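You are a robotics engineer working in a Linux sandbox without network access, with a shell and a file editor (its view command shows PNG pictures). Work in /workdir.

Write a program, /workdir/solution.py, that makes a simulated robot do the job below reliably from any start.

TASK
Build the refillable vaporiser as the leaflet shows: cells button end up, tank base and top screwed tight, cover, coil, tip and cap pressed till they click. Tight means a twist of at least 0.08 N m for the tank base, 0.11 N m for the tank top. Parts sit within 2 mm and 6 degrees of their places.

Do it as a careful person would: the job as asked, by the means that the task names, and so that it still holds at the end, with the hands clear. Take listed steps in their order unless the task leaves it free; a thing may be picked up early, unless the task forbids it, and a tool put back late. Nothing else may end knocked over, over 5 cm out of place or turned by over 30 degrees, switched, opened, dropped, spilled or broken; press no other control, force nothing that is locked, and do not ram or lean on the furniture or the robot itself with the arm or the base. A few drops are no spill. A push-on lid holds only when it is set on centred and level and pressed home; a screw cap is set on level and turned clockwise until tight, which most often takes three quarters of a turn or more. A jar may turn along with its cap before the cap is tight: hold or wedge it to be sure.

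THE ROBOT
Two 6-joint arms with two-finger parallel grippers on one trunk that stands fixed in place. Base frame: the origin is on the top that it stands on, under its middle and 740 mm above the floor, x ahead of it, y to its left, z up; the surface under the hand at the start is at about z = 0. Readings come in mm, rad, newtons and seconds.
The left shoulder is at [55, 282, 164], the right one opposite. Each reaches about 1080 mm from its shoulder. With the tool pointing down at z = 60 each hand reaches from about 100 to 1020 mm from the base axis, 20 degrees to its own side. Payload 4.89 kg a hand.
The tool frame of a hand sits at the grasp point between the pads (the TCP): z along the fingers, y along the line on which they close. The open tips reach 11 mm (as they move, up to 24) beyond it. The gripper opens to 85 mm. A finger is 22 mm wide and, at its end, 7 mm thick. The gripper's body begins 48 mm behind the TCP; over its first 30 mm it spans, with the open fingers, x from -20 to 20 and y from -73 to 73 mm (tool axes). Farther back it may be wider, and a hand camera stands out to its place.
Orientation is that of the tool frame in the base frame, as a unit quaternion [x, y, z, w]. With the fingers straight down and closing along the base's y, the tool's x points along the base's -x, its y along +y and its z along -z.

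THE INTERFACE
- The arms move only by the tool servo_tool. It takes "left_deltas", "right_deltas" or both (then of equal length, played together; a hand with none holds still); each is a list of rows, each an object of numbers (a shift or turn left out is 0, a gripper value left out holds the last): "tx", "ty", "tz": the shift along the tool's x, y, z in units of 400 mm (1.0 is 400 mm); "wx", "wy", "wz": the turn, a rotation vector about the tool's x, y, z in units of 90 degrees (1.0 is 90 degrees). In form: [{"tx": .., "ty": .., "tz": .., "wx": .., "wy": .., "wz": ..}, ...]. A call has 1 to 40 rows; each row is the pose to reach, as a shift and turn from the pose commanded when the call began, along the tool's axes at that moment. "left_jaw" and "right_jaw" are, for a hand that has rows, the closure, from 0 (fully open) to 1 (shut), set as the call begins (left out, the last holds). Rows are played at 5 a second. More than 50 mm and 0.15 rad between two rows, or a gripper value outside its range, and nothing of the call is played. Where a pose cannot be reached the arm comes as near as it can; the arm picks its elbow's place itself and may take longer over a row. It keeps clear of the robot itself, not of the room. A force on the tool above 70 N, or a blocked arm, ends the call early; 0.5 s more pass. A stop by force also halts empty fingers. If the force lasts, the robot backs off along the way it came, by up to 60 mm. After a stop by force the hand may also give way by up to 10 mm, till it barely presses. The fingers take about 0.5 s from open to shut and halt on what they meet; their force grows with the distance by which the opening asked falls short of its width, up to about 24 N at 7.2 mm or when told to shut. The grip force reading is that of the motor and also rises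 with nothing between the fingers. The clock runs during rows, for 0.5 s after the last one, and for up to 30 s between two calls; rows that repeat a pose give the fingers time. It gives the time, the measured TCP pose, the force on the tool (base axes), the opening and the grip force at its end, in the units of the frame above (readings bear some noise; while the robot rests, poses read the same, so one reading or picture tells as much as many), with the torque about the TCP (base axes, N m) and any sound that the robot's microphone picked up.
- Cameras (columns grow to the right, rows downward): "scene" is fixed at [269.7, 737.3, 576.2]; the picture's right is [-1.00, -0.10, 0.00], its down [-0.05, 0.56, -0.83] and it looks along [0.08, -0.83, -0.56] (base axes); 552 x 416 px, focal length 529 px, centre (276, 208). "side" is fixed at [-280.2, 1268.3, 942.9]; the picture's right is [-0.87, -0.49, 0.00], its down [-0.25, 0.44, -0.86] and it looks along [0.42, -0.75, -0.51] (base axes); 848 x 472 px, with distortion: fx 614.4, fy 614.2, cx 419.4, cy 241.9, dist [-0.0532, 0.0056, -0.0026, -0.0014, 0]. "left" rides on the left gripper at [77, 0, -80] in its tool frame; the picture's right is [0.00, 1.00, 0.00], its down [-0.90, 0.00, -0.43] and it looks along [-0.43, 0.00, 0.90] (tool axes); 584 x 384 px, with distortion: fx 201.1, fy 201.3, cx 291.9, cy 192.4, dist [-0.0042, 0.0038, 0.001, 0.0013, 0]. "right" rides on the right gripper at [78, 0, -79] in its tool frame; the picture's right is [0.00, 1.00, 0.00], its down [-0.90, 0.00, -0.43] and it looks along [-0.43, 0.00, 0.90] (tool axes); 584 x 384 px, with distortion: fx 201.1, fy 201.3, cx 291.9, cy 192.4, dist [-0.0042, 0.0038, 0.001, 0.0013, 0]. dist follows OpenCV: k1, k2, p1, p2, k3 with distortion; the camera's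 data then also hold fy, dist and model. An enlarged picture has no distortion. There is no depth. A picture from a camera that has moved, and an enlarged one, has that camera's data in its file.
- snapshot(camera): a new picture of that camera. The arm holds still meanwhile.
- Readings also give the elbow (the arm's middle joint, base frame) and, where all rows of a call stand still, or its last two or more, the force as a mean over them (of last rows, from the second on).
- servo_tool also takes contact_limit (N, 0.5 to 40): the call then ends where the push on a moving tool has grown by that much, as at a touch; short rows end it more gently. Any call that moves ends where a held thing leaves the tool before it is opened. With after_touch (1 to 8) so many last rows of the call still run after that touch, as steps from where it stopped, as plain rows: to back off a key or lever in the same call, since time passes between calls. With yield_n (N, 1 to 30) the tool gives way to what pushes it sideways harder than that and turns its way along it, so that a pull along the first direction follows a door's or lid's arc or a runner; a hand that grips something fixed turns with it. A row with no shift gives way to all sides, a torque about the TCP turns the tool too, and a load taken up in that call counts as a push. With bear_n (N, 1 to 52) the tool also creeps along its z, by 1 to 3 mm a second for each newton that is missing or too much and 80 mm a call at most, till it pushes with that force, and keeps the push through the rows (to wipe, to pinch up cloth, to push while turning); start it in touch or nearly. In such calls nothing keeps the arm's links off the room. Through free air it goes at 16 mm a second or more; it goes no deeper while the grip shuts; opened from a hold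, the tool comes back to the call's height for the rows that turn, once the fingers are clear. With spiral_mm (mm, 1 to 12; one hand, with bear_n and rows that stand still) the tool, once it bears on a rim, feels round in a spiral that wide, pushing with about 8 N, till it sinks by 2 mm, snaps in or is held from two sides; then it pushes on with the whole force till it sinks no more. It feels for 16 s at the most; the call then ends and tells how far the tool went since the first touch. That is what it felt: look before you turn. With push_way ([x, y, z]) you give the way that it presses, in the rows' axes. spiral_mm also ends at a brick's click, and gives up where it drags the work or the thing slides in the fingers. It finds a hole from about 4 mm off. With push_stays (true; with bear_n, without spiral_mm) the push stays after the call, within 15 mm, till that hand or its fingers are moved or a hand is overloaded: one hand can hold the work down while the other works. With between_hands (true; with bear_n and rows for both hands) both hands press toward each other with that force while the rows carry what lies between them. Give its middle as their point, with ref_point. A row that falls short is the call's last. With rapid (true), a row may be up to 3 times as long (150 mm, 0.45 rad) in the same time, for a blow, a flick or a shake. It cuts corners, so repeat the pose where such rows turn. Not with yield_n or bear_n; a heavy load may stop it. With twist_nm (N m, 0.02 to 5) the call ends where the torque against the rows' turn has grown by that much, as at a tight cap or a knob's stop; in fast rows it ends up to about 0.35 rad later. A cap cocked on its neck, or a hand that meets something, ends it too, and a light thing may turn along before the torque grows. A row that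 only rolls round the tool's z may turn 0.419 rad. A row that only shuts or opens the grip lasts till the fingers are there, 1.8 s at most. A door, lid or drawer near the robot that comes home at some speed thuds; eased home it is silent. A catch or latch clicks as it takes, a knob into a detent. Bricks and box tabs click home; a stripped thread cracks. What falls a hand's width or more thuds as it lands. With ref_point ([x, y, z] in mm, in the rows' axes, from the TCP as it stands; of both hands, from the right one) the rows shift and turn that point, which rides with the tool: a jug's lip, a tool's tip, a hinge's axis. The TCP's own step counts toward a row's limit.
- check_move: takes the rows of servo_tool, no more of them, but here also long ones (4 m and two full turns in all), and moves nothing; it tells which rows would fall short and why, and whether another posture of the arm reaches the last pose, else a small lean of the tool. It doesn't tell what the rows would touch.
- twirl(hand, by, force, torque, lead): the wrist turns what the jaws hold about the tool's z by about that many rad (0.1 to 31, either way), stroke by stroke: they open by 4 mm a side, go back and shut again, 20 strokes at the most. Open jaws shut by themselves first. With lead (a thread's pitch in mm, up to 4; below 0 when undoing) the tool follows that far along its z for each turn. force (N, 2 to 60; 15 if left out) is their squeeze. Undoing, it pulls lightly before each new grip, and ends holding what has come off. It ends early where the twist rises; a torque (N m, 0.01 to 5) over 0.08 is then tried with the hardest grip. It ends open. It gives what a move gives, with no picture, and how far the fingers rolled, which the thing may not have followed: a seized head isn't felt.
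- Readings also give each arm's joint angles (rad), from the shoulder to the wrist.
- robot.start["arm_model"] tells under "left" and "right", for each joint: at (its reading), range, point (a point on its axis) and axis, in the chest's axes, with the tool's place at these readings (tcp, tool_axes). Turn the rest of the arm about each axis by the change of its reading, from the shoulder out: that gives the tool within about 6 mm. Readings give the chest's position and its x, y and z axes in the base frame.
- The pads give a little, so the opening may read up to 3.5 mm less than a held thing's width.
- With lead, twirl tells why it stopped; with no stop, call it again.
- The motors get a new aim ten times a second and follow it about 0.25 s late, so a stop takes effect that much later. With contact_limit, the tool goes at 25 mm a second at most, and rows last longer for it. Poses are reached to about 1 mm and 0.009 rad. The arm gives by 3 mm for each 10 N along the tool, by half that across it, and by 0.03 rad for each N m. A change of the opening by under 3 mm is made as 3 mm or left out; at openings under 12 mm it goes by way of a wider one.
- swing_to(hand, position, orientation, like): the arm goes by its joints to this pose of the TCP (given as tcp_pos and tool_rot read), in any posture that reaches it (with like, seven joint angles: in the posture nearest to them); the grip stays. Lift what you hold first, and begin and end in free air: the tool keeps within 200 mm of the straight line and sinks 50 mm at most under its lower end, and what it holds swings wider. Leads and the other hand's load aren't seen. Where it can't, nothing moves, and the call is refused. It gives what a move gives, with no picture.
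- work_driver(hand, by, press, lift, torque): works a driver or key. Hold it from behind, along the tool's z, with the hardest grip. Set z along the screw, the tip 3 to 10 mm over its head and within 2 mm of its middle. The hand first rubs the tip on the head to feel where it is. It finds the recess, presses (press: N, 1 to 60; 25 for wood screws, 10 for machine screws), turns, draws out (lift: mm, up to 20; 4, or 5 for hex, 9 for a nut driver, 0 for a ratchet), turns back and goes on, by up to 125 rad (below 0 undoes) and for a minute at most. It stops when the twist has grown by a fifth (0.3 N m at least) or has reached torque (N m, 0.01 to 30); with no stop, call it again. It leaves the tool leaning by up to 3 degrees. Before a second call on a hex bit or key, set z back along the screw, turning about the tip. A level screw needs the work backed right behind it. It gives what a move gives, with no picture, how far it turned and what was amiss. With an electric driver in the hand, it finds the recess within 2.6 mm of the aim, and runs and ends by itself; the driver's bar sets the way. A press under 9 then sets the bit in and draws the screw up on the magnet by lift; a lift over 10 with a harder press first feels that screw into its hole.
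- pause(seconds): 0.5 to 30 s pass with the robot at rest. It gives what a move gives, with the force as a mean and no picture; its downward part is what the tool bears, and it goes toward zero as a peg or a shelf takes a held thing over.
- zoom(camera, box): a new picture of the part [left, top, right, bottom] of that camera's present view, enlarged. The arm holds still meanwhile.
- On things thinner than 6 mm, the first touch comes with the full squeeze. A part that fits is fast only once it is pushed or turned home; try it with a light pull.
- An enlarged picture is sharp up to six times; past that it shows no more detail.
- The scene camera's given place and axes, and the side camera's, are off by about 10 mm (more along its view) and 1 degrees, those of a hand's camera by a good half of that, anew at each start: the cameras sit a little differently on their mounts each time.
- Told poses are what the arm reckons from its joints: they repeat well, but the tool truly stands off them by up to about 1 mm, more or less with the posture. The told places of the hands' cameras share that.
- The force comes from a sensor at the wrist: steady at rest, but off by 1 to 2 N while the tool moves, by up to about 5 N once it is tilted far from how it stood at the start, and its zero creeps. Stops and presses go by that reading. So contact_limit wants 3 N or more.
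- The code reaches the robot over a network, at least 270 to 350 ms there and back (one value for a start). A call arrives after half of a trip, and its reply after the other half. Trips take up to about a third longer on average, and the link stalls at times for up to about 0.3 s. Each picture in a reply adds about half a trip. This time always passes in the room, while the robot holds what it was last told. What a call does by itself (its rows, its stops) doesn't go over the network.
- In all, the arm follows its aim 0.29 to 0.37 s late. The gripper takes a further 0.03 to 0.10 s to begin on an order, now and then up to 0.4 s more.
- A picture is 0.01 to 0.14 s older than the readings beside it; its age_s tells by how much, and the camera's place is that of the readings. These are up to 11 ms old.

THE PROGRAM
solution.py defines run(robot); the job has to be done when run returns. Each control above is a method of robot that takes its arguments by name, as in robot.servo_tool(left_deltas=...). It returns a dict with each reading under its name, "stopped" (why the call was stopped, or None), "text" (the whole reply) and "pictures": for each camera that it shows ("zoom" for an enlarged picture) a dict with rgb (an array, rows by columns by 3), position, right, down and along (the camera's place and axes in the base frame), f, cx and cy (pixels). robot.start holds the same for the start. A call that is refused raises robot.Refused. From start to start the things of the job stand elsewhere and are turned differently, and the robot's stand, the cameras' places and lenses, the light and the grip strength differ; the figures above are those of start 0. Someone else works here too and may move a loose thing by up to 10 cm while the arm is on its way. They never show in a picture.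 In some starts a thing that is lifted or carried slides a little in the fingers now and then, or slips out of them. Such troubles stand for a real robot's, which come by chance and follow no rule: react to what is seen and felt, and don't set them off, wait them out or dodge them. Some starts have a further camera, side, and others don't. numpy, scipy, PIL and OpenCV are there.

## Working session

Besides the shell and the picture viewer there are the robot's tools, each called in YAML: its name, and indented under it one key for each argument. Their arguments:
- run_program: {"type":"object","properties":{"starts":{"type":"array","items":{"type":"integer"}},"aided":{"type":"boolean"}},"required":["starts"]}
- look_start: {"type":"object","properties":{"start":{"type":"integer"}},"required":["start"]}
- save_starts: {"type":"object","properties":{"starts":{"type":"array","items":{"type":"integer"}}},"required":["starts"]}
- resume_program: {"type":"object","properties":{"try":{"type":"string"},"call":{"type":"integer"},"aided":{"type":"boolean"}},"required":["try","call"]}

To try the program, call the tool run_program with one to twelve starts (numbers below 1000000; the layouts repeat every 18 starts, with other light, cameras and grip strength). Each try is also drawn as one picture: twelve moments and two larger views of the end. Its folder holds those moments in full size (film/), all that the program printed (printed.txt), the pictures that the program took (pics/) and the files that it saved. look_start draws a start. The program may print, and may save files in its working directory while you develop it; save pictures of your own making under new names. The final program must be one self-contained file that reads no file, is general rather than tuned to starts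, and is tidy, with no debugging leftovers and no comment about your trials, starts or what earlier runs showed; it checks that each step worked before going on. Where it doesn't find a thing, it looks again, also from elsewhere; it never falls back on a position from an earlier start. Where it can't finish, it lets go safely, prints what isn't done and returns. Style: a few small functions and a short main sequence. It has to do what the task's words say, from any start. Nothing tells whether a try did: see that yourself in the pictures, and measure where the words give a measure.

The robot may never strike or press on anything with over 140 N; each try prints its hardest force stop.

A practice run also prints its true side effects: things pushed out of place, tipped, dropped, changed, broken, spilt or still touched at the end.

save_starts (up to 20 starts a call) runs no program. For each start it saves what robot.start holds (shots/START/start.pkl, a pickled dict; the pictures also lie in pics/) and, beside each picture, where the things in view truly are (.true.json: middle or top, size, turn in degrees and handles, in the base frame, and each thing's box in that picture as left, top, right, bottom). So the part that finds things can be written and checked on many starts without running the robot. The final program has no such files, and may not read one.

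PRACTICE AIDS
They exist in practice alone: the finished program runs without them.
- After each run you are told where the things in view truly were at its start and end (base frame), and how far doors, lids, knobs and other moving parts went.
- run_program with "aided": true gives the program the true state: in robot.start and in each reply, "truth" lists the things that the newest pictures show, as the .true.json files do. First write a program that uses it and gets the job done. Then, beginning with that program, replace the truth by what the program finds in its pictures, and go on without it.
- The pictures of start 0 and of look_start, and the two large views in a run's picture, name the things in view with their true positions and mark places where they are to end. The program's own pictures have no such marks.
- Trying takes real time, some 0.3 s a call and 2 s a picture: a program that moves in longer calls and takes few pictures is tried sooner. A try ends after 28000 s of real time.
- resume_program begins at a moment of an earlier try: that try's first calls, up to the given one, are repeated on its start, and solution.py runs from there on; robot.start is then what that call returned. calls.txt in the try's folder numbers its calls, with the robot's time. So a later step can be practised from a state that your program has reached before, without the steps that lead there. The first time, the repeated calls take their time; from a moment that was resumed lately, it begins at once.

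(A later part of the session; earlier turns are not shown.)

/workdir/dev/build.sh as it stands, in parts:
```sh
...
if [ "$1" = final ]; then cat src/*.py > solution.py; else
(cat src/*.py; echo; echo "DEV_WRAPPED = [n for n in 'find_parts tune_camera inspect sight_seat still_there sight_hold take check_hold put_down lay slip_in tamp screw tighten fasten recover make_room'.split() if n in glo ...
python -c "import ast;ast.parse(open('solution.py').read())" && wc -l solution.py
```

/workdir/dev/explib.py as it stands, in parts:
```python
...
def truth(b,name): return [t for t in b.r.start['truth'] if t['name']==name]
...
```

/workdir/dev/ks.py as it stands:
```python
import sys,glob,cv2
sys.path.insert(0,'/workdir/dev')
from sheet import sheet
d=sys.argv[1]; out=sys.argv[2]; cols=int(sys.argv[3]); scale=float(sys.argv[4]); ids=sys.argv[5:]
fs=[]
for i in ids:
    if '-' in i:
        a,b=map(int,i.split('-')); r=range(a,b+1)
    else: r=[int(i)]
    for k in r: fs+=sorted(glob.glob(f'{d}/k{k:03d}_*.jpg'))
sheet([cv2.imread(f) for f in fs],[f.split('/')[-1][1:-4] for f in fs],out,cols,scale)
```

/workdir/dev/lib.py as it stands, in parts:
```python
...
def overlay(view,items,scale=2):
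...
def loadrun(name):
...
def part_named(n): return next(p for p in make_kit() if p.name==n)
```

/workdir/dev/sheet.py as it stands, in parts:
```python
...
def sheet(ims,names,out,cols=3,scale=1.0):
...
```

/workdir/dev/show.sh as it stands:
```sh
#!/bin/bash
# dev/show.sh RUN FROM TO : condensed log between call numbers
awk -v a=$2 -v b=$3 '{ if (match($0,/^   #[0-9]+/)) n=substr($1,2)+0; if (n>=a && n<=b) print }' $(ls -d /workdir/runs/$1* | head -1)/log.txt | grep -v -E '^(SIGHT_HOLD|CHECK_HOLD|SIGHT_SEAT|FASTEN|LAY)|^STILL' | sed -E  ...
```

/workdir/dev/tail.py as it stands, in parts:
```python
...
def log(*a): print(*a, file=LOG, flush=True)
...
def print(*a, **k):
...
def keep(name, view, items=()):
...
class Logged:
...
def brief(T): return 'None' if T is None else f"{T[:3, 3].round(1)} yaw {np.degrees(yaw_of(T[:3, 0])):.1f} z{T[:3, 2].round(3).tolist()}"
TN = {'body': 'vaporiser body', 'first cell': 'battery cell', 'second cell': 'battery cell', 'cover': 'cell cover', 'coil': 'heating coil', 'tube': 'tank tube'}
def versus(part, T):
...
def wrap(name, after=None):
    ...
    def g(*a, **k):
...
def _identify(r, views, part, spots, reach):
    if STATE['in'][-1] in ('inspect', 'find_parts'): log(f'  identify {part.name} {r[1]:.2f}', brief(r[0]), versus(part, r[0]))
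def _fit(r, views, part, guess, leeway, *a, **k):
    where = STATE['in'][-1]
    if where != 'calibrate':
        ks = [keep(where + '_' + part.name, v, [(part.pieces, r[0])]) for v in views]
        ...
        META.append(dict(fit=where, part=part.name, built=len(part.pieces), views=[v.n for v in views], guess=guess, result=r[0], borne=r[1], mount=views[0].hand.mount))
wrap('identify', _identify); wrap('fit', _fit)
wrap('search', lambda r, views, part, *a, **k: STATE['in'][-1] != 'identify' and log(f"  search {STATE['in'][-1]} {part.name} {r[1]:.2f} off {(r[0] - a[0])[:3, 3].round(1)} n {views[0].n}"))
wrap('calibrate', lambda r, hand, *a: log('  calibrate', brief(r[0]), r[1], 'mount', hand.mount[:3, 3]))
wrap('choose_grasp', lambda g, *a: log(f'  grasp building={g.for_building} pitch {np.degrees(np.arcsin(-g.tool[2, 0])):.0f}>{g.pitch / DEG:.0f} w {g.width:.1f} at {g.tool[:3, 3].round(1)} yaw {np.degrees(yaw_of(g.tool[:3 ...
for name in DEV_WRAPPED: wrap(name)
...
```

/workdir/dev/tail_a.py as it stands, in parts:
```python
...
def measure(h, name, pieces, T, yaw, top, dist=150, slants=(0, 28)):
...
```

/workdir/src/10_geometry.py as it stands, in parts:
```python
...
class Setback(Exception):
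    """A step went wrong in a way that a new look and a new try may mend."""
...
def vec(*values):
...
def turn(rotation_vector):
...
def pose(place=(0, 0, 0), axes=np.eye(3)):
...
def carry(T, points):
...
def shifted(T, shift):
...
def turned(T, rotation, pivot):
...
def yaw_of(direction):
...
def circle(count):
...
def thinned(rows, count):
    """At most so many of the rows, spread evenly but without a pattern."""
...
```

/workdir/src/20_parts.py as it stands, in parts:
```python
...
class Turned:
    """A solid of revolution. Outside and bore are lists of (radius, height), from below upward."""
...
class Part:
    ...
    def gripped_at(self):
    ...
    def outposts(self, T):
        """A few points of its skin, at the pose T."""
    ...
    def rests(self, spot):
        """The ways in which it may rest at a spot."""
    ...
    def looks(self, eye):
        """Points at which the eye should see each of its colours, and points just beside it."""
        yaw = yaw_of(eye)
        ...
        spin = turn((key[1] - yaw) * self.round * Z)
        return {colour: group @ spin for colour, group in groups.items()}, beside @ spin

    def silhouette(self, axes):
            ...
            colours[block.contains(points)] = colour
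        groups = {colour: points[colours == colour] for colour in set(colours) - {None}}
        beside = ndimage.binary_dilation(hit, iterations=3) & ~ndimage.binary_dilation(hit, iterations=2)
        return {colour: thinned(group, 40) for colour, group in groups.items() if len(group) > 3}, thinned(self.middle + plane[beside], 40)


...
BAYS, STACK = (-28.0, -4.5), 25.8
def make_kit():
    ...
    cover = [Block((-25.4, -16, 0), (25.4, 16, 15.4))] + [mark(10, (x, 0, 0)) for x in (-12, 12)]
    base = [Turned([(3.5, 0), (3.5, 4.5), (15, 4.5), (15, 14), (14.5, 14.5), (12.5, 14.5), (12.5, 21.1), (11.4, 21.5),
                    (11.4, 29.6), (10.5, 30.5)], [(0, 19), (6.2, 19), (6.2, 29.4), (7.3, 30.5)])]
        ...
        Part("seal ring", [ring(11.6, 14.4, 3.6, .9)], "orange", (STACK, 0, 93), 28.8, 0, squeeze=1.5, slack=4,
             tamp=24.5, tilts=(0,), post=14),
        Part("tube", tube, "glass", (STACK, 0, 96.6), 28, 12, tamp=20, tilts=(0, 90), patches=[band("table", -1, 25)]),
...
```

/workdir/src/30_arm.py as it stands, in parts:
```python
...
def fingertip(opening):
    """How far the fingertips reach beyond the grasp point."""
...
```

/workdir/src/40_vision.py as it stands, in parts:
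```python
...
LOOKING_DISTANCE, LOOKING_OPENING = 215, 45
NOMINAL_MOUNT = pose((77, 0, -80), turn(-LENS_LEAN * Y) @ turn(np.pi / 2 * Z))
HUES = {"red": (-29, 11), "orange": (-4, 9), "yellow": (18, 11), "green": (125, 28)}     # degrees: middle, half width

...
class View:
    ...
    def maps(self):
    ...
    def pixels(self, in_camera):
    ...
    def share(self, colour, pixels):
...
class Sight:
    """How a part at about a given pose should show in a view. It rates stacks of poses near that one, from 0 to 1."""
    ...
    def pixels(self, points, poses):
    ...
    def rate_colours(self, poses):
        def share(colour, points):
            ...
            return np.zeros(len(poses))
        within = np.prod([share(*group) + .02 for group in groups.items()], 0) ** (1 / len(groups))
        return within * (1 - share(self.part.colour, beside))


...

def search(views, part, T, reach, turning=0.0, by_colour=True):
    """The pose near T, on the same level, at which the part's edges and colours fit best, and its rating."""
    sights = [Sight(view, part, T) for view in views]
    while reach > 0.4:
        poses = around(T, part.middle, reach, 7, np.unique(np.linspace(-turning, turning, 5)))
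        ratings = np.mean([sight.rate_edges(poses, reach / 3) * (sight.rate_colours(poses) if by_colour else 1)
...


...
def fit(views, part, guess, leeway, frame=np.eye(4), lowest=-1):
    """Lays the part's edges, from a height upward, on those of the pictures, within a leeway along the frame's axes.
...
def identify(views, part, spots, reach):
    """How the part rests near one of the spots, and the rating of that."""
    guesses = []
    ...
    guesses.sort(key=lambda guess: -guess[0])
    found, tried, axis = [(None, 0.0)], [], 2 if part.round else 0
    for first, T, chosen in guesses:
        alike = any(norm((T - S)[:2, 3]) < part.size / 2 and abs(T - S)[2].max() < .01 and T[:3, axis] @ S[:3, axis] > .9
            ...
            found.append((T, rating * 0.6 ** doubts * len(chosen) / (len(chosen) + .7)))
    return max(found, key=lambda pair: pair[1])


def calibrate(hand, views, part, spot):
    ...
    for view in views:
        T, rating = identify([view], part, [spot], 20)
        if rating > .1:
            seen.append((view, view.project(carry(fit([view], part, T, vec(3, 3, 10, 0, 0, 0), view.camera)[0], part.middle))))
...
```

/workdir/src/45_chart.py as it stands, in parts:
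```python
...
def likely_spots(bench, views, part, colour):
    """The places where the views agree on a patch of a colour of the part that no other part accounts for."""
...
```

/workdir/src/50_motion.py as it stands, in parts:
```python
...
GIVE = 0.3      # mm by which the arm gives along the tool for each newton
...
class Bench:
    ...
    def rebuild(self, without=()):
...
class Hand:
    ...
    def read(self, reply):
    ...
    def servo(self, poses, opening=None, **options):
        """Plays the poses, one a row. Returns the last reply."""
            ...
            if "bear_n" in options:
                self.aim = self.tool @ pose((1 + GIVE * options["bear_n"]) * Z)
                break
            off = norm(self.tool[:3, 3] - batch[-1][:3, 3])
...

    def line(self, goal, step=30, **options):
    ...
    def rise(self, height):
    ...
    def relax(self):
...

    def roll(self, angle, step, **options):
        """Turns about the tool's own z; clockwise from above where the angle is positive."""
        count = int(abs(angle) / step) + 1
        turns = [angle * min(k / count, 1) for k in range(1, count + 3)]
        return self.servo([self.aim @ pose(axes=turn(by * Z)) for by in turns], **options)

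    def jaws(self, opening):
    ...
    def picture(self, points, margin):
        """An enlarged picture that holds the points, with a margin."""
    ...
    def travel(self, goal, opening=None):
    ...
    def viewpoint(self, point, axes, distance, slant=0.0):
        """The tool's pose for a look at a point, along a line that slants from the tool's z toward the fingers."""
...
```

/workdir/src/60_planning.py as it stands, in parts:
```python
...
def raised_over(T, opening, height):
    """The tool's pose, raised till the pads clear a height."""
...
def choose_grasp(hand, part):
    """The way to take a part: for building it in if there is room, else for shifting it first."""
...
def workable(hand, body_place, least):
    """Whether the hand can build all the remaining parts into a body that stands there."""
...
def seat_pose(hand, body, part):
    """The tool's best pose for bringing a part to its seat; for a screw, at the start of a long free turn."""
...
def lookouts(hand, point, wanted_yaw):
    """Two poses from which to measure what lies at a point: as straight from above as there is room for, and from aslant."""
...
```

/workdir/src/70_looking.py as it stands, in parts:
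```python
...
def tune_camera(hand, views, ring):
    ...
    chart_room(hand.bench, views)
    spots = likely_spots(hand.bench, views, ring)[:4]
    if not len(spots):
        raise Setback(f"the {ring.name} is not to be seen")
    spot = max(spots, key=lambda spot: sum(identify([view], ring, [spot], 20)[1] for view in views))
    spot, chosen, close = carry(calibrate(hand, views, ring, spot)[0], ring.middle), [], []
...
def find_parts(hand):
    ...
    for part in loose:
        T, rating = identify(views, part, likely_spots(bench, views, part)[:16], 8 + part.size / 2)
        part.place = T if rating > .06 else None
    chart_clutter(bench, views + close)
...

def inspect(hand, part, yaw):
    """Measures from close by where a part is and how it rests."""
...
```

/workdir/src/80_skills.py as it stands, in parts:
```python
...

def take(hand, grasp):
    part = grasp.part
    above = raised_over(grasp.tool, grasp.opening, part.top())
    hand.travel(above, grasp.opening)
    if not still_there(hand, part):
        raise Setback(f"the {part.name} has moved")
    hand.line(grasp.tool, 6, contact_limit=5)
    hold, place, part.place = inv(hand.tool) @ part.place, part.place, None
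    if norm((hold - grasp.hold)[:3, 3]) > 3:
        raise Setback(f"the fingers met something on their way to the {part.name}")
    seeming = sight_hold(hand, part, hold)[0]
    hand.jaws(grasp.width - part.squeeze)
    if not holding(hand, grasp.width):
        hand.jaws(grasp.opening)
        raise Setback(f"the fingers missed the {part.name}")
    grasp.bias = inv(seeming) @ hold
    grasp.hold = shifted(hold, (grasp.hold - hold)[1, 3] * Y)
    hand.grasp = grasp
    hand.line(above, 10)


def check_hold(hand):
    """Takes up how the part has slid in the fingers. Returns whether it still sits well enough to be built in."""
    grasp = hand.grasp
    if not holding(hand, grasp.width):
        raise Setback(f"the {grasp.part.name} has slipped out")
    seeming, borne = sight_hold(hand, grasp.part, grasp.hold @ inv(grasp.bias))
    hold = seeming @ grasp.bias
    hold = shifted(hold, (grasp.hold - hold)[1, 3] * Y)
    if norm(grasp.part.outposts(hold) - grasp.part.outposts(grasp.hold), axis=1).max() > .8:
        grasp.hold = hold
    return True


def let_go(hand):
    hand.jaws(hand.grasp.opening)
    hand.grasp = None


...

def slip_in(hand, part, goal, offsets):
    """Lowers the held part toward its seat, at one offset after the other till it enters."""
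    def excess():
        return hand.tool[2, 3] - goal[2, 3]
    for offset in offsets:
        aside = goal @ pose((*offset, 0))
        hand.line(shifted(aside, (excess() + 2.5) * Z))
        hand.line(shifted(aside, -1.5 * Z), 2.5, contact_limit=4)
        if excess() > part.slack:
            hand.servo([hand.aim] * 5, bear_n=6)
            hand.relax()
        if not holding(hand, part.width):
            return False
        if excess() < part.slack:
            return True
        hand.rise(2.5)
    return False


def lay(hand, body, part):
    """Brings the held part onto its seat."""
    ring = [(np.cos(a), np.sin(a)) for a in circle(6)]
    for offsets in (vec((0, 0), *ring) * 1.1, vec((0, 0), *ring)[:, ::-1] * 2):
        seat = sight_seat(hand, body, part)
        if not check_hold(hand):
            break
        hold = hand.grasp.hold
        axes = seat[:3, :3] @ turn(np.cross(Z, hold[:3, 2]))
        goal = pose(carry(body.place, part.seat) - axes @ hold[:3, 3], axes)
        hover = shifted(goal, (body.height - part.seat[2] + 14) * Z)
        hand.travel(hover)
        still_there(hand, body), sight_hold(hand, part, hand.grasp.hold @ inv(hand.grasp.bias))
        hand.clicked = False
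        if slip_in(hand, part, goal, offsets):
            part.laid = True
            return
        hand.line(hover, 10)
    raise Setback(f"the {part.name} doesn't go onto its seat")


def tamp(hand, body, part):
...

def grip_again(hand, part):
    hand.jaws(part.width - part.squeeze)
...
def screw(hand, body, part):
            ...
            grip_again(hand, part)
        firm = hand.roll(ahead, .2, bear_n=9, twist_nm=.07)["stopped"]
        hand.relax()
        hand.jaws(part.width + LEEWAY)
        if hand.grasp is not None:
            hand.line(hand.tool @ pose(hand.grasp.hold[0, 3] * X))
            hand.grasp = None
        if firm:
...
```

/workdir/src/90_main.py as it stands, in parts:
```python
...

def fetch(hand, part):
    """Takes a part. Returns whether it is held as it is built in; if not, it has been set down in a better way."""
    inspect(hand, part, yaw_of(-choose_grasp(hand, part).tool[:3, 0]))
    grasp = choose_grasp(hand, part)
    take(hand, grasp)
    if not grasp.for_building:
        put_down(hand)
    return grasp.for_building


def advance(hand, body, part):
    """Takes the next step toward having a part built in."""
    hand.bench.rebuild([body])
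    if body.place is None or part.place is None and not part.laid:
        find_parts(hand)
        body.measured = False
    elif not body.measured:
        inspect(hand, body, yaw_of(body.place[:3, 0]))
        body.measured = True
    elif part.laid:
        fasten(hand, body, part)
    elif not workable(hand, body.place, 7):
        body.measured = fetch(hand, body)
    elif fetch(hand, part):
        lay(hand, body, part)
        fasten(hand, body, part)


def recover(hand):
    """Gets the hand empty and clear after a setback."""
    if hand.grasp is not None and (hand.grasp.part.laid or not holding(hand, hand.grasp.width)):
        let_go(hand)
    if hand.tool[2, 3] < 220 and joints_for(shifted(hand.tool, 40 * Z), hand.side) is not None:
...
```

```bash
cd /workdir; dev/show.sh 022_start11 144 262 | grep -v -E "^ #.*jaw=85|^ identify (seal|air|dust|coil|drip|tube|tank top)" | cut -c1-190
```

```text
 #145 t282 l6 jaw=45 p 375.5 -93.1 124.5 F 1 0 0.1 Tz 0.0 w 44.8 0.1 
 identify tank base 0.17 [402.5 -94.6 30.5] yaw 180.0 z[0.0, 0.0, -1.0] (vs truth@146 [ 0.5 -0.6 0.2] tilt 180 yaw 103.0)
 fit k[23, 24] inspect tank base borne 0.37 moved [ 0.29 0.15 -2.15] 0.0deg -> [402.8 -94.5 28.3] yaw 180.0 z[0.0, 0.0, -1.0] (vs truth@146 [ 0.8 -0.5 -1.9] tilt 180 yaw 103.0)
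 grasp building=False pitch 35>-55 w 30.0 at [392.6 -94.5 29.8] yaw 0
TAKE
 #147 t288 l9 jaw=42 p 392.5 -94.3 68.4 F 1.7 -0.3 -2.1 Tz 0.0 w 42.0 0.1 
 search still_there tank base 0.01 off [ 2.1 12.7 0. ] n 148
PRINT Setback: the tank base has moved
RECOVER
 #149 t290 l4 p 392.7 -94.1 108.5 F 1.9 -0.2 -2.9 Tz -0.02 w 42.0 0.0 
 grasp building=False pitch 35>-55 w 30.0 at [392.6 -94.5 29.8] yaw 0
INSPECT tank base
 #150 t295 l6 jaw=45 p 479.7 -93.5 151.1 F 0.5 0.1 -0.9 Tz 0.01 w 44.8 0.2 
 #152 t298 l6 jaw=45 p 376.6 -93.4 124.2 F 1 0.1 -0.3 Tz 0.01 w 44.8 0.1 
 identify tank base 0.01 [422.7 -74.4 0. ] yaw 0.0 (vs truth@146 [20.7 19.6 0.2] tilt 180 yaw 103.0)
PRINT Setback: the tank base is not where it was seen
RECOVER
 #154 t301 l4 p 376.4 -92.8 164.5 F 0.7 0.4 -0.6 Tz -0.02 w 44.8 0.1 
FIND_PARTS
 identify body 0.32 [183.9 61.8 0. ] yaw -152.9 (vs truth@146 [ 0.9 -1.2 0. ] tilt 0 yaw -155.0)
 identify tank base 0.22 [343.1 -47.6 30.5] yaw 180.0 z[0.0, 0.0, -1.0] (vs truth@146 [-58.9 46.4 0.2] tilt 180 yaw 103.0)
INSPECT body
 #190 t370 l8 jaw=45 p 115.8 25.8 211.1 F 1.3 0.3 -0.3 Tz 0.0 w 44.8 0.0 
 #192 t373 l6 jaw=45 p 208 72.8 185.4 F 0.5 0.1 -0.4 Tz 0.01 w 44.8 0.1 
 identify body 0.12 [166.8 55.2 0. ] yaw 25.1 (vs truth@146 [-16.2 -7.8 0. ] tilt 0 yaw -155.0)
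 fit k[25, 26] inspect body borne 0.44 moved [ 0.21 -0.04 0.76] 0.1deg -> [167. 55.1 0.8] yaw 25.2 (vs truth@146 [-16. -7.9 0.8] tilt 0 yaw -155.0)
 grasp building=False pitch 35>-55 w 30.0 at [332.9 -47.6 29.8] yaw 0
INSPECT tank base
 #194 t382 l22 jaw=45 p 419.6 -46.8 150.7 F 0.3 0.3 -0.4 Tz 0.01 w 44.8 0.2 
 #196 t384 l6 jaw=45 p 317.1 -46.4 124.2 F 1.2 0.6 -0.4 Tz 0.0 w 44.8 0.0 
 identify tank base 0.18 [343. -47.8 30.5] yaw 180.0 z[0.0, 0.0, -1.0] (vs truth@146 [-59. 46.2 0.2] tilt 180 yaw 103.0)
 fit k[27, 28] inspect tank base borne 0.32 moved [ 0.33 -0.02 -0.88] 0.0deg -> [343.3 -47.8 29.6] yaw 180.0 z[0.0, 0.0, -1.0] (vs truth@146 [-58.7 46.2 -0.6] tilt 180 yaw 103.0)
 grasp building=False pitch 35>-55 w 30.0 at [333.2 -47.8 29.8] yaw 0
TAKE
 #198 t390 l8 jaw=42 p 333.4 -47.8 68.3 F 1.9 0.2 -2.3 Tz -0.03 w 42.0 0.0 
 search still_there tank base 0.19 off [ 0. -0.8 0. ] n 199
 #200 t393 l8 contact=5 p 333.4 -47.6 29.6 F 1.8 0 -2.5 Tz 0.0 w 42.0 0.1 
 fit k[29] sight_hold tank base borne 0.64 moved [-0.69 -0.73 1.38] 0.7deg -> [344.9 -48.5 29.8] yaw 180.0 z[-0.012, -0.0, -1.0] (vs truth@146 [-57.3 45.5 -0.5] tilt 180 yaw 103.0)
 #202 t395 l2 jaw=21 p 333.4 -47.6 29.7 F 2.2 -0.3 -2.3 Tz 0.01 w 29.5 36.7 
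 #203 t397 l5 p 333.2 -48.2 68.1 F 2.1 0.4 -3.4 Tz -0.07 w 29.5 37.8 
PUT_DOWN
 #204 t402 l20 p 332.9 -14.4 55.2 F 0.9 0.8 2.6 Tz 0.09 w 29.5 37.0 
 fit k[30] sight_hold tank base borne 0.61 moved [ 0.02 0.45 -0.01] 0.2deg -> [333.2 -14.6 43.8] yaw 45.3 z[-0.925, -0.38, 0.008] (vs truth@205 [ 0.1 -0.4 -0.1] tilt 90 yaw 113.0)
 #206 t405 l7 contact=4 p 333.5 -14.9 31.5 F 1.1 0.9 2.5 Tz 0.09 w 29.5 37.0 
 #207 t408 l14 contact=3 p 333 -14.6 25.7 F 1.2 0.5 3.6 Tz 0.06 w 29.5 37.1 stopped in row 9 changed by as much as was asked
 #208 t410 l2 jaw=42 p 333 -14.6 25.7 F 1.4 1 2.9 Tz 0.08 w 42.0 0.1 
 #209 t412 l5 p 333 -14.6 64.9 F 1.2 1.1 2.4 Tz 0.09 w 42.5 0.2 
 grasp building=False pitch 35>-55 w 30.0 at [311.4 -23.5 27.9] yaw 22
INSPECT tank base
 #210 t416 l12 jaw=45 p 390.4 9.6 150.9 F 0.7 0 -0.6 Tz -0.02 w 45.2 0.0 
 #212 t420 l9 jaw=45 p 295.1 -29.2 124.2 F 0.8 0.3 -0.9 Tz -0.01 w 45.2 0.0 
 identify tank base 0.11 [314.9 -24.2 0. ] yaw 0.0 (vs truth@213 [-3.1 -0.2 1.2] tilt 102 yaw 116.0)
 fit k[31, 32] inspect tank base borne 0.26 moved [ 0.02 -0.15 -0.13] 0.0deg -> [314.9 -24.3 -0.1] yaw 0.0 (vs truth@213 [-3.1 -0.3 1.1] tilt 102 yaw 116.0)
 grasp building=True pitch -0>0 w 25.0 at [314.9 -24.3 39.6] yaw 15
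TAKE
 #214 t423 l5 jaw=37 p 314.7 -24.8 68.1 F 0.6 0.2 -0.3 Tz 0.0 w 37.2 0.0 
 search still_there tank base 0.15 off [2.3 1. 0. ] n 215
 #216 t425 l6 contact=5 p 315.6 -24.8 39.4 F 0.4 0.5 0.1 Tz 0.0 w 37.2 0.1 
 fit k[33] sight_hold tank base borne 0.24 moved [-0.77 -0.04 1.05] 0.8deg -> [315.9 -24.1 -1. ] yaw -0.0 z[-0.013, -0.003, 1.0] (vs truth@217 [-2.3 -0.2 0.2] tilt 102 yaw 116.0)
 #218 t428 l2 jaw=16 p 315.7 -24.8 39.6 F 0.5 0.4 0.2 Tz 0.0 w 29.5 37.9 
 #219 t429 l2 jaw=37 p 315.7 -24.8 39.5 F 0.3 0.3 0.2 Tz 0.0 w 37.5 0.0 
PRINT Setback: the fingers missed the tank base
RECOVER
 #220 t431 l4 p 315 -24.5 79.5 F 0.5 0.7 -0.5 Tz -0.02 w 37.5 0.0 
FIND_PARTS
 identify body 0.34 [183.4 62.7 0. ] yaw -154.1 (vs truth@255 [ 0.4 -0.3 -0. ] tilt 0 yaw -155.0)
 identify tank base 0.13 [ 340.4 -155. 0. ] yaw 0.0 (vs truth@255 [ 23.4 -131. 1.2] tilt 102 yaw 115.0)
INSPECT body
 #256 t495 l8 jaw=45 p 114.6 28.5 210.8 F 0.9 0.1 -0.6 Tz -0.02 w 45.2 0.3 
 #258 t498 l6 jaw=45 p 208.1 73 184.3 F 0.2 0.2 -0.8 Tz -0.01 w 45.2 0.1 
 identify body 0.12 [167. 54.6 0. ] yaw 25.1 (vs truth@259 [-16. -8.4 0. ] tilt 0 yaw -155.0)
 fit k[34, 35] inspect body borne 0.44 moved [-0.13 0.29 0.49] 0.0deg -> [166.9 54.9 0.5] yaw 25.1 (vs truth@259 [-16.1 -8.1 0.5] tilt 0 yaw -155.0)
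 grasp building=False pitch -40>-40 w 30.0 at [ 340.4 -146.9 26.4] yaw 90
INSPECT tank base
 #260 t509 l36 jaw=45 p 339.7 -78.7 150.5 F 0.1 1 -0.5 Tz 0.0 w 45.2 0.1 
 #262 t512 l5 jaw=45 p 346.3 -181 124.6 F 0.4 1 -0.7 Tz -0.01 w 45.2 0.0 
 identify tank base 0.05 [ 342.2 -156.1 0. ] yaw 0.0 (vs truth@263 [ 25.2 -132.1 1.2] tilt 102 yaw 115.0)
PRINT Setback: the tank base is not where it was seen
RECOVER
```

```bash
cd /workdir; python dev/ks.py runs/022_start11 pics/m.png 3 .75 23 24 29 30 31 32 33
```

```text
(no output)
```

View /workdir/pics/m.png

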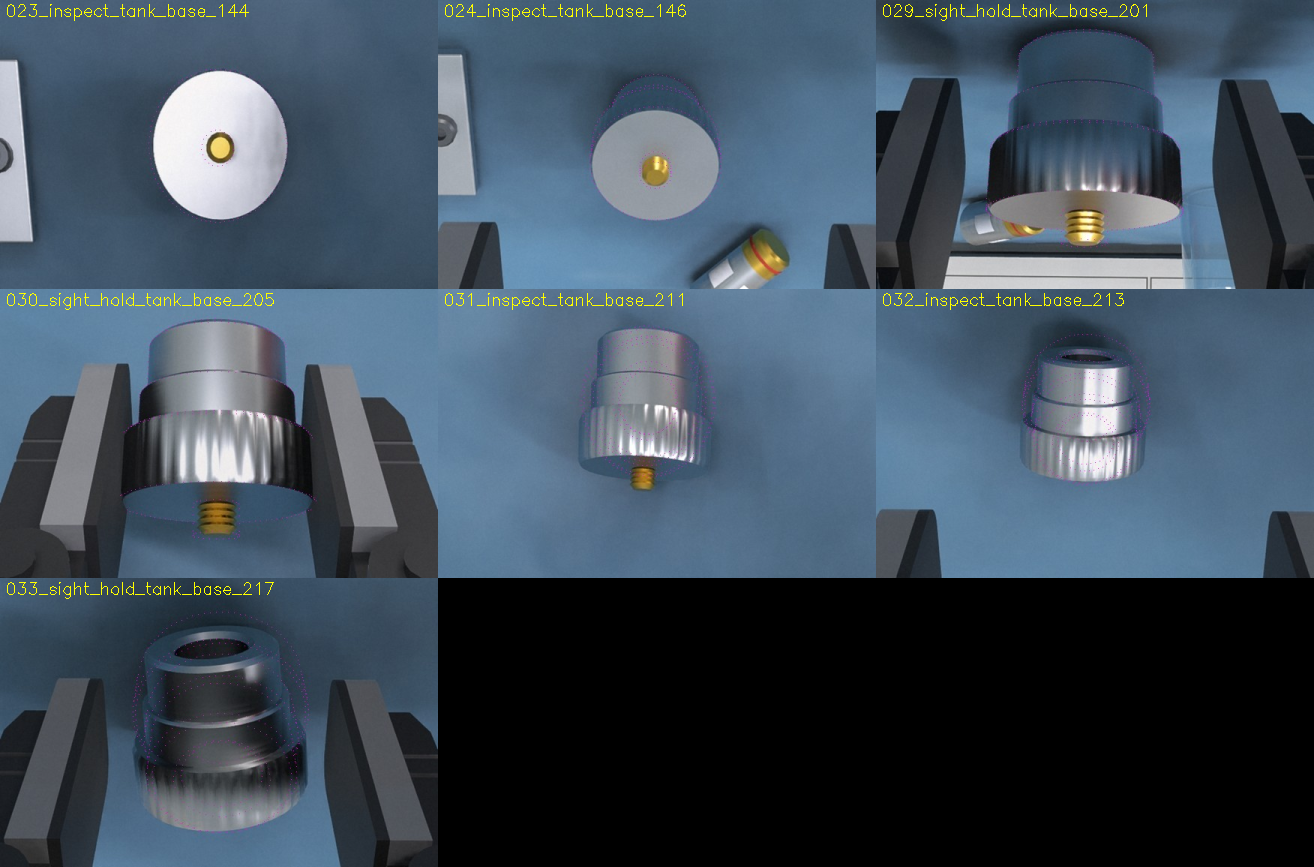

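```bash
cd /workdir; cat > dev/t1.py <<'E'
exec(open('/workdir/dev/lib.py').read())
b,L,V,F=loadrun('022_start11'); p=part_named('tank base'); views=[V[211],V[213]]
res=[]
for T in p.rests(vec(318,-24,0)):
    T,r=search(views,p,T,8,.3,by_colour=False)
    T2,bo=fit(views,p,T,vec(3,3,1.5,0,0,.1))
    res.append((r,bo,np.mean([Sight(v,p,T).rate_colours(T[None]) for v in views]),np.degrees(np.arccos(T[2,2])),np.degrees(yaw_of(T[:3,2])),T2))
res.sort(key=lambda r:-r[0])
for r in res[:8]: print(np.array(r[:5]),carry(r[5],p.middle))
T=res[0][5]
for v in views:
    s=Sight(v,p,T); g,be=s.looks
    print({c:(len(q),v.share(c,s.pixels(q,T[None])).mean().round(2)) for c,q in g.items()})
ims=[]
for v in views: ims+=[overlay(v,[(p.pieces,T)],1),np.dstack([v.maps['table'],v.maps['grey'],v.maps['yellow']])]
from sheet import sheet
sheet(ims,range(6),'/workdir/pics/m.png',2,.9)
E
cd dev; python t1.py
```

```text
[   0.38    0.61    0.39  103.   -159.42] [317.81 -23.77  13.46]
[   0.32    0.61    0.37  103.   -160.89] [317.8  -23.77  13.46]
[  0.31   0.25   0.1   90.   126.74] [320.13 -28.56  15.25]
[  0.28   0.27   0.12  90.   -62.34] [316.3  -24.57  14.66]
[  0.25   0.3    0.1   90.   -78.66] [314.75 -20.59  16.15]
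[  0.24   0.27   0.11 103.   -73.82] [318.45 -23.89  14.31]
[  0.23   0.25   0.11 103.   102.33] [313.9  -28.02  15.27]
[  0.22   0.25   0.11 103.    92.41] [317.19 -19.75  14.44]
{'yellow': (33, np.float32(0.56)), 'grey': (40, np.float32(0.72))}
{'yellow': (5, np.float32(0.0)), 'grey': (40, np.float32(0.65))}
```

View /workdir/pics/m.png

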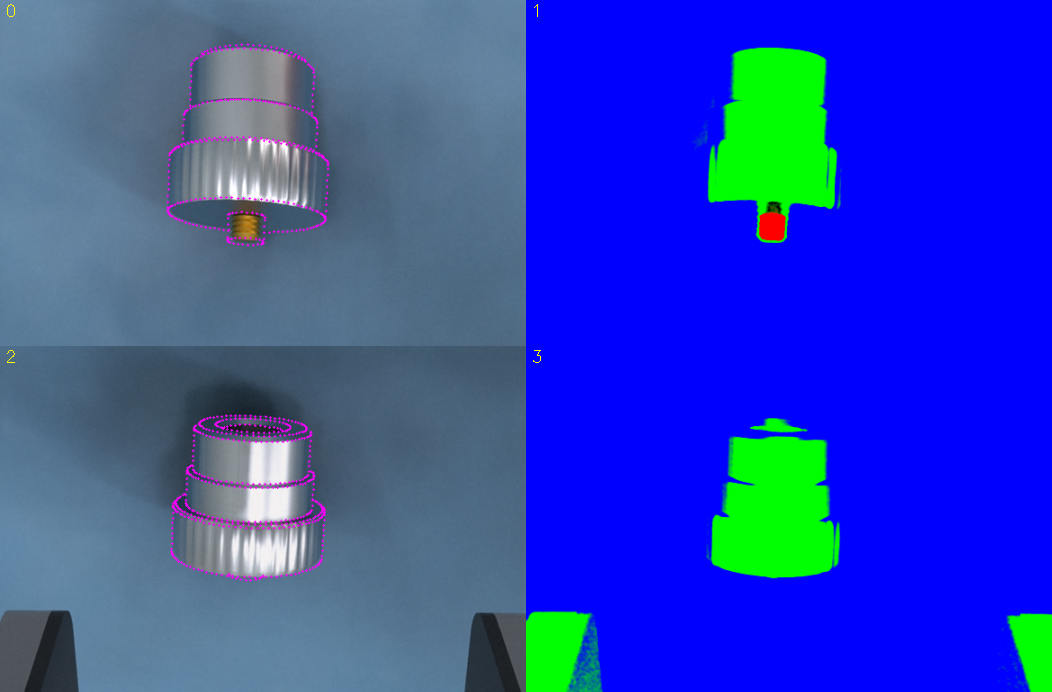

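```bash
cd /workdir; python - <<'E'
def edit(p,*pairs):
    s=open(p).read()
    for a,b in pairs:
        assert s.count(a)==1,(p,a,s.count(a))
        s=s.replace(a,b)
    open(p,'w').write(s)
def swap(p,start,end,new):
    s=open(p).read(); i=s.index(start); j=s.index(end,i) if end else len(s)
    open(p,'w').write(s[:i]+new+s[j:])
edit('src/20_parts.py',
("base = [Turned([(3.5, 0), (3.5, 4.5),","base = [Turned([(2.4, 0), (3.1, .7), (3.1, 4.5),"),
('''        """Points at which the eye should see each of its colours, and points just beside it."""''','''        """For each colour that the eye should see on it, that colour's weight and points; and points just beside it."""'''),
("return {colour: group @ spin for colour, group in groups.items()}, beside @ spin","return [(colour, weight, group @ spin) for colour, weight, group in groups], beside @ spin"),
('''        groups = {colour: points[colours == colour] for colour in set(colours) - {None}}
''','''        groups = [(colour, np.sqrt(count), thinned(points[colours == colour], 40))
                  for colour in sorted(set(colours) - {None}) if (count := (colours == colour).sum()) > 3]
'''),
("        return {colour: thinned(group, 40) for colour, group in groups.items() if len(group) > 3}, thinned(self.middle + plane[beside], 40)","        return groups, thinned(self.middle + plane[beside], 40)"),
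("tamp=24.5","tamp=25.5"),
)
edit('src/40_vision.py',
('"red": (-29, 11)','"red": (-34, 16)'),
('''        within = np.prod([share(*group) + .02 for group in groups.items()], 0) ** (1 / len(groups))
''','''        logs = [np.log(share(colour, points) + .02) for colour, _, points in groups]
        within = np.exp(np.average(logs, 0, [weight for _, weight, _ in groups]))
'''),
('''def search(views, part, T, reach, turning=0.0, by_colour=True):
    """The pose near T, on the same level, at which the part's edges and colours fit best, and its rating."""''',
'''def search(views, part, T, reach, turning=0.0, by_colour=True, axes=(X, Y)):
    """The pose near T, in the plane of two axes, at which the part's edges and colours fit best, and its rating."""'''),
("np.unique(np.linspace(-turning, turning, 5)))","np.unique(np.linspace(-turning, turning, 5)), axes)"),
('''    """How the part rests near one of the spots, and the rating of that."""''','''    """The ways in which the part may rest near one of the spots, with their ratings, best first."""'''),
('''    found, tried, axis = [(None, 0.0)], [], 2 if part.round else 0
''','''    found, tried, axis = [], [], 2 if part.round else 0
'''),
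("    return max(found, key=lambda pair: pair[1])\n","    return sorted(found, key=lambda pair: -pair[1]) or [(None, 0.0)]\n"),
("        T, rating = identify([view], part, [spot], 20)\n","        T, rating = identify([view], part, [spot], 20)[0]\n"),
)
edit('src/50_motion.py',
('''                self.aim = self.tool @ pose((1 + GIVE * options["bear_n"]) * Z)
''','''                push = np.clip(self.force[2], 0, options["bear_n"])
                self.aim = self.tool @ pose((min(push / 3, 1) + GIVE * push) * Z)
'''),
('''    def roll(self, angle, step, **options):
        """Turns about the tool's own z; clockwise from above where the angle is positive."""''','''    def roll(self, angle, step, **options):
        """Turns about the axis of what it holds, else about its own; clockwise from above where the angle is positive."""'''),
('''        return self.servo([self.aim @ pose(axes=turn(by * Z)) for by in turns], **options)
''','''        pivot, axis = (0 * Z, Z) if self.grasp is None else (self.grasp.hold[:3, 3], -self.grasp.hold[:3, 2])
        return self.servo([self.aim @ turned(np.eye(4), by * axis, pivot) for by in turns], **options)
'''),
)
edit('src/70_looking.py',
("spots = likely_spots(hand.bench, views, ring)[:4]","spots = likely_spots(hand.bench, views, ring, ring.colour)[:4]"),
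("sum(identify([view], ring, [spot], 20)[1] for","sum(identify([view], ring, [spot], 20)[0][1] for"),
('''        T, rating = identify(views, part, likely_spots(bench, views, part)[:16], 8 + part.size / 2)
''','''        signs = {"red": 3, "dark": 3} if part is bench.parts[0] else {part.colour: 16}
        spots = np.vstack([likely_spots(bench, views, part, colour)[:count] for colour, count in signs.items()])
        T, rating = identify(views, part, spots, 8 + part.size / 2)[0]
'''))
swap('src/70_looking.py','def inspect(',None,'''def measure(views, part, point):
    """The pose of a part that close views show near a point, or None."""
    found = [(0, None)]
    for T, rating in identify(views, part, [point], 13)[:4]:
        if rating > .05:
            free_turn = .1 * (not part.round or T[2, 2] ** 2 < .99)
            fitted, borne = fit(views, part, T, vec(3, 3, 1.5, 0, 0, free_turn))
            found.append((borne ** 2 * rating, shifted(fitted, (T - fitted)[2, 3] * Z)))
    trust, T = max(found, key=lambda pair: pair[0])
    return T if trust > .015 else None


def inspect(hand, part, yaw):
    """Measures from close by where a part is and how it rests."""
    hand.bench.rebuild([part])
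    point, views = carry(part.place, part.middle), []
    for T in lookouts(hand, carry(part.place, part.middle * (1 + (part.height > 70))), yaw):
        hand.travel(T, LOOKING_OPENING)
        views.append(hand.picture(point[None], part.size + 14))
    part.place = measure(views, part, point)
    if part.place is None:
        part.mistaken.append(point)
        raise Setback(f"the {part.name} is not where it was seen")


def still_there(hand, part):
    """Whether a new picture shows a part where it was measured."""
    view = hand.picture(part.outposts(part.place), 12)
    is_body = part is hand.bench.parts[0]
    T, rating = search([view], part, part.place, 8, by_colour=not is_body)
    return rating > (.3 if is_body else .05) and norm((T - part.place)[:3, 3]) < 3


def sight_seat(hand, body, part):
    """Measures the body's top from over a part's seat. Returns the tool's pose at that seat."""
    seat = seat_pose(hand, body, part)
    top = carry(body.place, vec(*part.seat[:2], body.height))
    hand.travel(hand.viewpoint(top, seat[:3, :3], LOOKING_DISTANCE), None if hand.grasp else LOOKING_OPENING)
    view = hand.picture(carry(body.place, vec((-30, 0, 70), (STACK, 0, body.height))), 25)
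    T = search([view], body, body.place, 5, .06, by_colour=False)[0]
    T = fit([view], body, T, vec(3, 3, 0, 0, 0, .05), lowest=55)[0]
    T, borne = fit([view], body, T, vec(2, 2, 0, 0, 0, .002), lowest=body.height - 22)
    if borne < .45:
        body.place = None
        raise Setback("the body is not where it was")
    seat, body.place = T @ inv(body.place) @ seat, T
    return seat


def sight_hold(hand, part, hold):
    """How a part near the given pose in the tool's frame seems to sit there."""
    T = hand.tool @ hold
    view = hand.picture(part.outposts(T), 10)
    leeway, plane = vec(1, 1, 1.5, 0, .05, 0), hand.tool[:3, [2, 0]].T
    near, far = (fit([view], part, guess, leeway, hand.tool) for guess in (T, search([view], part, T, 7, .15, False, plane)[0]))
    return inv(hand.tool) @ (far[0] if far[1] > 1.2 * near[1] else near[0])


''')
swap('src/80_skills.py','def take(','def let_go(','''def take(hand, grasp):
    part = grasp.part
    above = raised_over(grasp.tool, grasp.opening, part.top())
    hand.travel(above, grasp.opening)
    in_place = still_there(hand, part)
    if in_place:
        hand.line(grasp.tool, 6, contact_limit=5)
        in_place = still_there(hand, part)
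    hold, part.place = inv(hand.tool) @ part.place, None
    if not in_place:
        raise Setback(f"the {part.name} has moved")
    if norm((hold - grasp.hold)[:3, 3]) > 3:
        raise Setback(f"the fingers met something on their way to the {part.name}")
    seeming = sight_hold(hand, part, hold)
    hand.jaws(grasp.width - part.squeeze)
    if not holding(hand, grasp.width):
        hand.jaws(grasp.opening)
        raise Setback(f"the fingers missed the {part.name}")
    grasp.bias = inv(seeming) @ hold
    grasp.hold = shifted(hold, (grasp.hold - hold)[1, 3] * Y)
    hand.grasp = grasp
    hand.line(above, 10)


def check_hold(hand):
    """Takes up how the held part has slid in the fingers, and returns by how much."""
    grasp = hand.grasp
    if not holding(hand, grasp.width):
        raise Setback(f"the {grasp.part.name} has slipped out")
    hold = sight_hold(hand, grasp.part, grasp.hold @ inv(grasp.bias)) @ grasp.bias
    hold = shifted(hold, (grasp.hold - hold)[1, 3] * Y)
    slide = norm(grasp.part.outposts(hold) - grasp.part.outposts(grasp.hold), axis=1).max()
    if slide > 1.2:
        grasp.hold = hold
    return slide


''')
swap('src/80_skills.py','def slip_in(','def grip_again(','''def slip_in(hand, part, goal, offsets):
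    """Lowers the held part toward its seat, at one offset after the other till it enters."""
    def excess():
        return hand.tool[2, 3] - goal[2, 3]
    for offset in offsets:
        aside = goal @ pose((*offset, 0))
        hand.line(shifted(aside, excess() * Z))
        if not hand.line(shifted(aside, -3.5 * Z), 2.5, contact_limit=4)["stopped"]:
            return False
        if excess() > 2:
            hand.servo([hand.aim] * 8, bear_n=6)
            hand.relax()
        if not holding(hand, part.width):
            return False
        if excess() < part.slack:
            return True
        hand.rise(3)
    return False


def lay(hand, body, part, seat):
    """Brings the held part onto its seat."""
    ring = [(np.cos(a), np.sin(a)) for a in circle(6)]
    headroom = (body.height - part.seat[2] + 14) * Z
    for offsets in (vec((0, 0), *ring) * 1.1, vec((0, 0), *ring)[:, ::-1] * 2):
        hand.travel(shifted(seat, headroom))
        if not still_there(hand, body):
            body.measured = False
            raise Setback("the body has moved")
        if check_hold(hand) > 4:
            raise Setback(f"the {part.name} has slid in the fingers")
        hold = hand.grasp.hold
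        axes = seat[:3, :3] @ turn(np.cross(Z, hold[:3, 2]))
        hand.clicked = False
        if slip_in(hand, part, pose(carry(body.place, part.seat) - axes @ hold[:3, 3], axes), offsets):
            part.laid = True
            return
        hand.line(shifted(seat, headroom), 10)
        seat = sight_seat(hand, body, part)
    raise Setback(f"the {part.name} doesn't go onto its seat")


def tamp(hand, body, part):
    """Presses a part home with the fingertips, till it clicks if it is one that does."""
    home = pose(carry(body.place, part.seat + (part.height + fingertip(part.tamp)) * Z), hand.aim[:3, :3])
    hand.line(shifted(home, (part.slack + 8) * Z), 15)
    hand.jaws(part.tamp)
    for aside in (0, 1.2, -1.2):
        hand.line(shifted(home, (part.slack + 6) * Z) @ pose(aside * Y))
        part.laid = bool(hand.line(shifted(home, -4 * Z) @ pose(aside * Y), 2, contact_limit=4)["stopped"])
        for force in ((12, 20, 30, 40, 50) if part.clicks else (7,)) * part.laid:
            hand.servo([hand.aim] * 8, bear_n=force)
            if hand.clicked:
                break
        hand.relax()
        is_home = hand.tool[2, 3] - home[2, 3] < 2 and (hand.clicked or not part.clicks)
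        if is_home or not part.laid:
            break
        hand.rise(4)
    hand.rise(35)
    if not (is_home and part.laid):
        raise Setback(f"the {part.name} is not {'home' if part.laid else 'on its seat'}")


''')
edit('src/80_skills.py',
('''        firm = hand.roll(ahead, .2, bear_n=9, twist_nm=.07)["stopped"]
''','''        firm = hand.roll(ahead, .2 if hand.grasp is None else .14, bear_n=9, twist_nm=.07)["stopped"]
'''),
('''            hand.line(hand.tool @ pose(hand.grasp.hold[0, 3] * X))
''','''            hand.line(hand.tool @ hand.grasp.hold @ pose(part.gripped_at(), hand.grasp.hold[:3, :3].T))
'''))
swap('src/90_main.py','def fetch(','def recover(','''def fetch(hand, part):
    """Takes a part. Returns whether it is held as it is built in; if not, it has been set down in a better way."""
    inspect(hand, part, yaw_of(-choose_grasp(hand, part).tool[:3, 0]))
    grasp = choose_grasp(hand, part)
    take(hand, grasp)
    if not grasp.for_building:
        put_down(hand)
    return grasp.for_building


def advance(hand, body, part):
    """Takes the next step toward having a part built in."""
    hand.bench.rebuild([body])
    if body.place is None or part.place is None and not part.laid:
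        find_parts(hand)
        body.measured = False
    elif not body.measured:
        inspect(hand, body, yaw_of(body.place[:3, 0]))
        body.measured = True
    elif part.laid:
        fasten(hand, body, part)
    elif not workable(hand, body.place, 7):
        body.measured = False
        fetch(hand, body)
    else:
        seat = sight_seat(hand, body, part)
        if fetch(hand, part):
            lay(hand, body, part, seat)
            fasten(hand, body, part)


''')
edit('dev/tail.py',
("log(f'  identify {part.name} {r[1]:.2f}', brief(r[0]), versus(part, r[0]))","log(f'  identify {part.name} {r[0][1]:.2f}', brief(r[0][0]), versus(part, r[0][0])); META.append(dict(identify=STATE['in'][-1], part=part.name, built=len(part.pieces), views=[v.n for v in views], spots=spots, result=r[0], truth=STATE['robot'].truth.get(TN.get(part.name, part.name), [])[-2:]))"),
("in ('inspect', 'find_parts')","in ('measure', 'find_parts')"),
("    if where != 'calibrate':","    if where == 'measure': STATE.setdefault('fits', []).append(r)\n    elif where != 'calibrate':"),
("wrap('identify', _identify);","""def _measure(T, views, part, point):
    fits = STATE.pop('fits', []); ks = [keep('inspect_' + part.name, v, [(part.pieces, T)] * (T is not None)) for v in views]
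    log(f'  measure k{ks} {part.name}', ' '.join(f'{np.degrees(np.arccos(np.clip(S[2, 2], -1, 1))):.0f}:{b:.2f}' for S, b in fits), brief(T), versus(part, T))
wrap('measure', _measure); wrap('identify', _identify);"""),
("wrap('choose_grasp'","wrap('check_hold', lambda r, hand: log(f'  slide {r:.1f}'))\nwrap('choose_grasp'"),
)
E
sed -i "s/ take check_hold/ take/" dev/build.sh; dev/build.sh
cat > dev/t3.py <<'E'
exec(open('/workdir/dev/lib.py').read())
for run in sys.argv[1:]:
    b,L,V,F=loadrun(run)
    for f in F:
        if f['fit']=='inspect' and f['part']!='body':
            p=part_named(f['part']); views=[V[n] for n in f['views']]; c=carry(f['guess'],p.middle); out=[]
            for T,r in identify(views,p,[c],13)[:4]:
                S,bo=fit(views,p,T,vec(3,3,1.5,0,0,.1*(not p.round or T[2,2]**2<.99)))
                out.append('%3.0f/%4.0f r%.2f b%.2f t%.3f'%(np.degrees(np.arccos(np.clip(T[2,2],-1,1))),np.degrees(yaw_of(S[:3,2 if p.round else 0])),r,bo,bo*bo*r))
            print(run[-3:],f['views'][0],p.name.split()[-1].ljust(5),' | '.join(out),flush=True)
E
(timeout 550 python dev/t3.py 022_start1/ 022_start9 > /tmp/a.txt 2>&1 &  timeout 550 python dev/t3.py 022_start11 021 > /tmp/b.txt 2>&1; wait); cat /tmp/a.txt /tmp/b.txt
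```

```text
1627 solution.py
Traceback (most recent call last):
  File "/workdir/dev/t3.py", line 3, in <module>
    b,L,V,F=loadrun(run)
            ~~~~~~~^^^^^
  File "<string>", line 56, in loadrun
NotADirectoryError: [Errno 20] Not a directory: '/workdir/runs/022_start1/k105_sight_hold_tank_top_548.jpg/meta.pkl'
t11 69 cell    0/   0 r0.25 b0.87 t0.189 | 180/   0 r0.16 b0.76 t0.090 |  90/-119 r0.03 b0.18 t0.001 |  90/-111 r0.03 b0.17 t0.001
t11 94 cell    0/   0 r0.25 b0.90 t0.201 | 180/   0 r0.15 b0.77 t0.088 |  90/-135 r0.05 b0.20 t0.002 |  90/  45 r0.03 b0.19 t0.001
t11 119 cover   0/  42 r0.44 b0.77 t0.265 |   0/-138 r0.44 b0.77 t0.259 |   0/  42 r0.23 b0.77 t0.137 | 180/  42 r0.20 b0.43 t0.036
t11 144 base  180/   0 r0.21 b0.41 t0.035 |   0/   0 r0.11 b0.12 t0.002 |  21/ -89 r0.10 b0.18 t0.003 |  21/ 171 r0.10 b0.13 t0.002
t11 195 base  180/   0 r0.21 b0.42 t0.037 |   0/   0 r0.12 b0.14 t0.002 |  21/ -91 r0.10 b0.16 t0.003 |  21/  89 r0.09 b0.18 t0.003
t11 211 base  103/-160 r0.17 b0.63 t0.068 | 103/-160 r0.14 b0.63 t0.056 |   0/   0 r0.11 b0.26 t0.007 |  21/-168 r0.10 b0.28 t0.008
021 69 cell    0/   0 r0.25 b0.85 t0.181 | 180/   0 r0.15 b0.70 t0.073 |  90/ -75 r0.04 b0.19 t0.001 |  90/ 101 r0.03 b0.14 t0.001
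021 91 cell    0/   0 r0.26 b0.87 t0.192 | 180/   0 r0.15 b0.72 t0.079 |  90/ 120 r0.03 b0.16 t0.001 |  90/ -66 r0.03 b0.17 t0.001
021 113 cover   0/ -86 r0.45 b0.76 t0.262 |   0/  94 r0.45 b0.76 t0.261 |   0/  94 r0.25 b0.76 t0.145 |   0/ -86 r0.25 b0.76 t0.144
021 135 base    0/   0 r0.41 b0.75 t0.225 |  21/  88 r0.17 b0.30 t0.015 |  21/   2 r0.17 b0.29 t0.014 |  21/-176 r0.15 b0.29 t0.013
021 183 ring    0/   0 r0.52 b0.76 t0.301 |   0/   0 r0.21 b0.30 t0.019
021 205 coil   90/-150 r0.21 b0.77 t0.126 |  90/-150 r0.12 b0.77 t0.070 |  90/-150 r0.12 b0.77 t0.069 |   0/   0 r0.08 b0.28 t0.007
021 220 coil    0/   0 r0.33 b0.73 t0.174
021 249 ring    0/   0 r0.40 b0.47 t0.089 |   0/   0 r0.19 b0.33 t0.021
021 278 tube    0/   0 r0.34 b0.69 t0.165 |  90/  76 r0.11 b0.20 t0.004 |  90/ -97 r0.11 b0.23 t0.006 |  90/  82 r0.10 b0.22 t0.005
021 302 top     0/   0 r0.29 b0.64 t0.121 | 180/   0 r0.10 b0.29 t0.009 |  90/  57 r0.07 b0.17 t0.002 |  90/  35 r0.07 b0.19 t0.003
021 317 top     0/   0 r0.36 b0.71 t0.179 | 180/   0 r0.12 b0.30 t0.011 |  90/  61 r0.09 b0.20 t0.003 |  90/  42 r0.08 b0.19 t0.003
021 370 tip    90/  58 r0.37 b0.86 t0.274 |  90/  58 r0.23 b0.86 t0.173 |  90/-122 r0.20 b0.40 t0.032 |  90/  58 r0.15 b0.86 t0.112
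021 385 tip     0/   0 r0.59 b0.88 t0.453 | 180/   0 r0.21 b0.30 t0.019 |  90/-149 r0.10 b0.24 t0.006 |  90/  28 r0.10 b0.24 t0.006
021 411 cap     0/   0 r0.52 b0.83 t0.356 | 180/   0 r0.24 b0.39 t0.035 |  90/ -51 r0.14 b0.26 t0.009 |  90/ -39 r0.14 b0.25 t0.009
```

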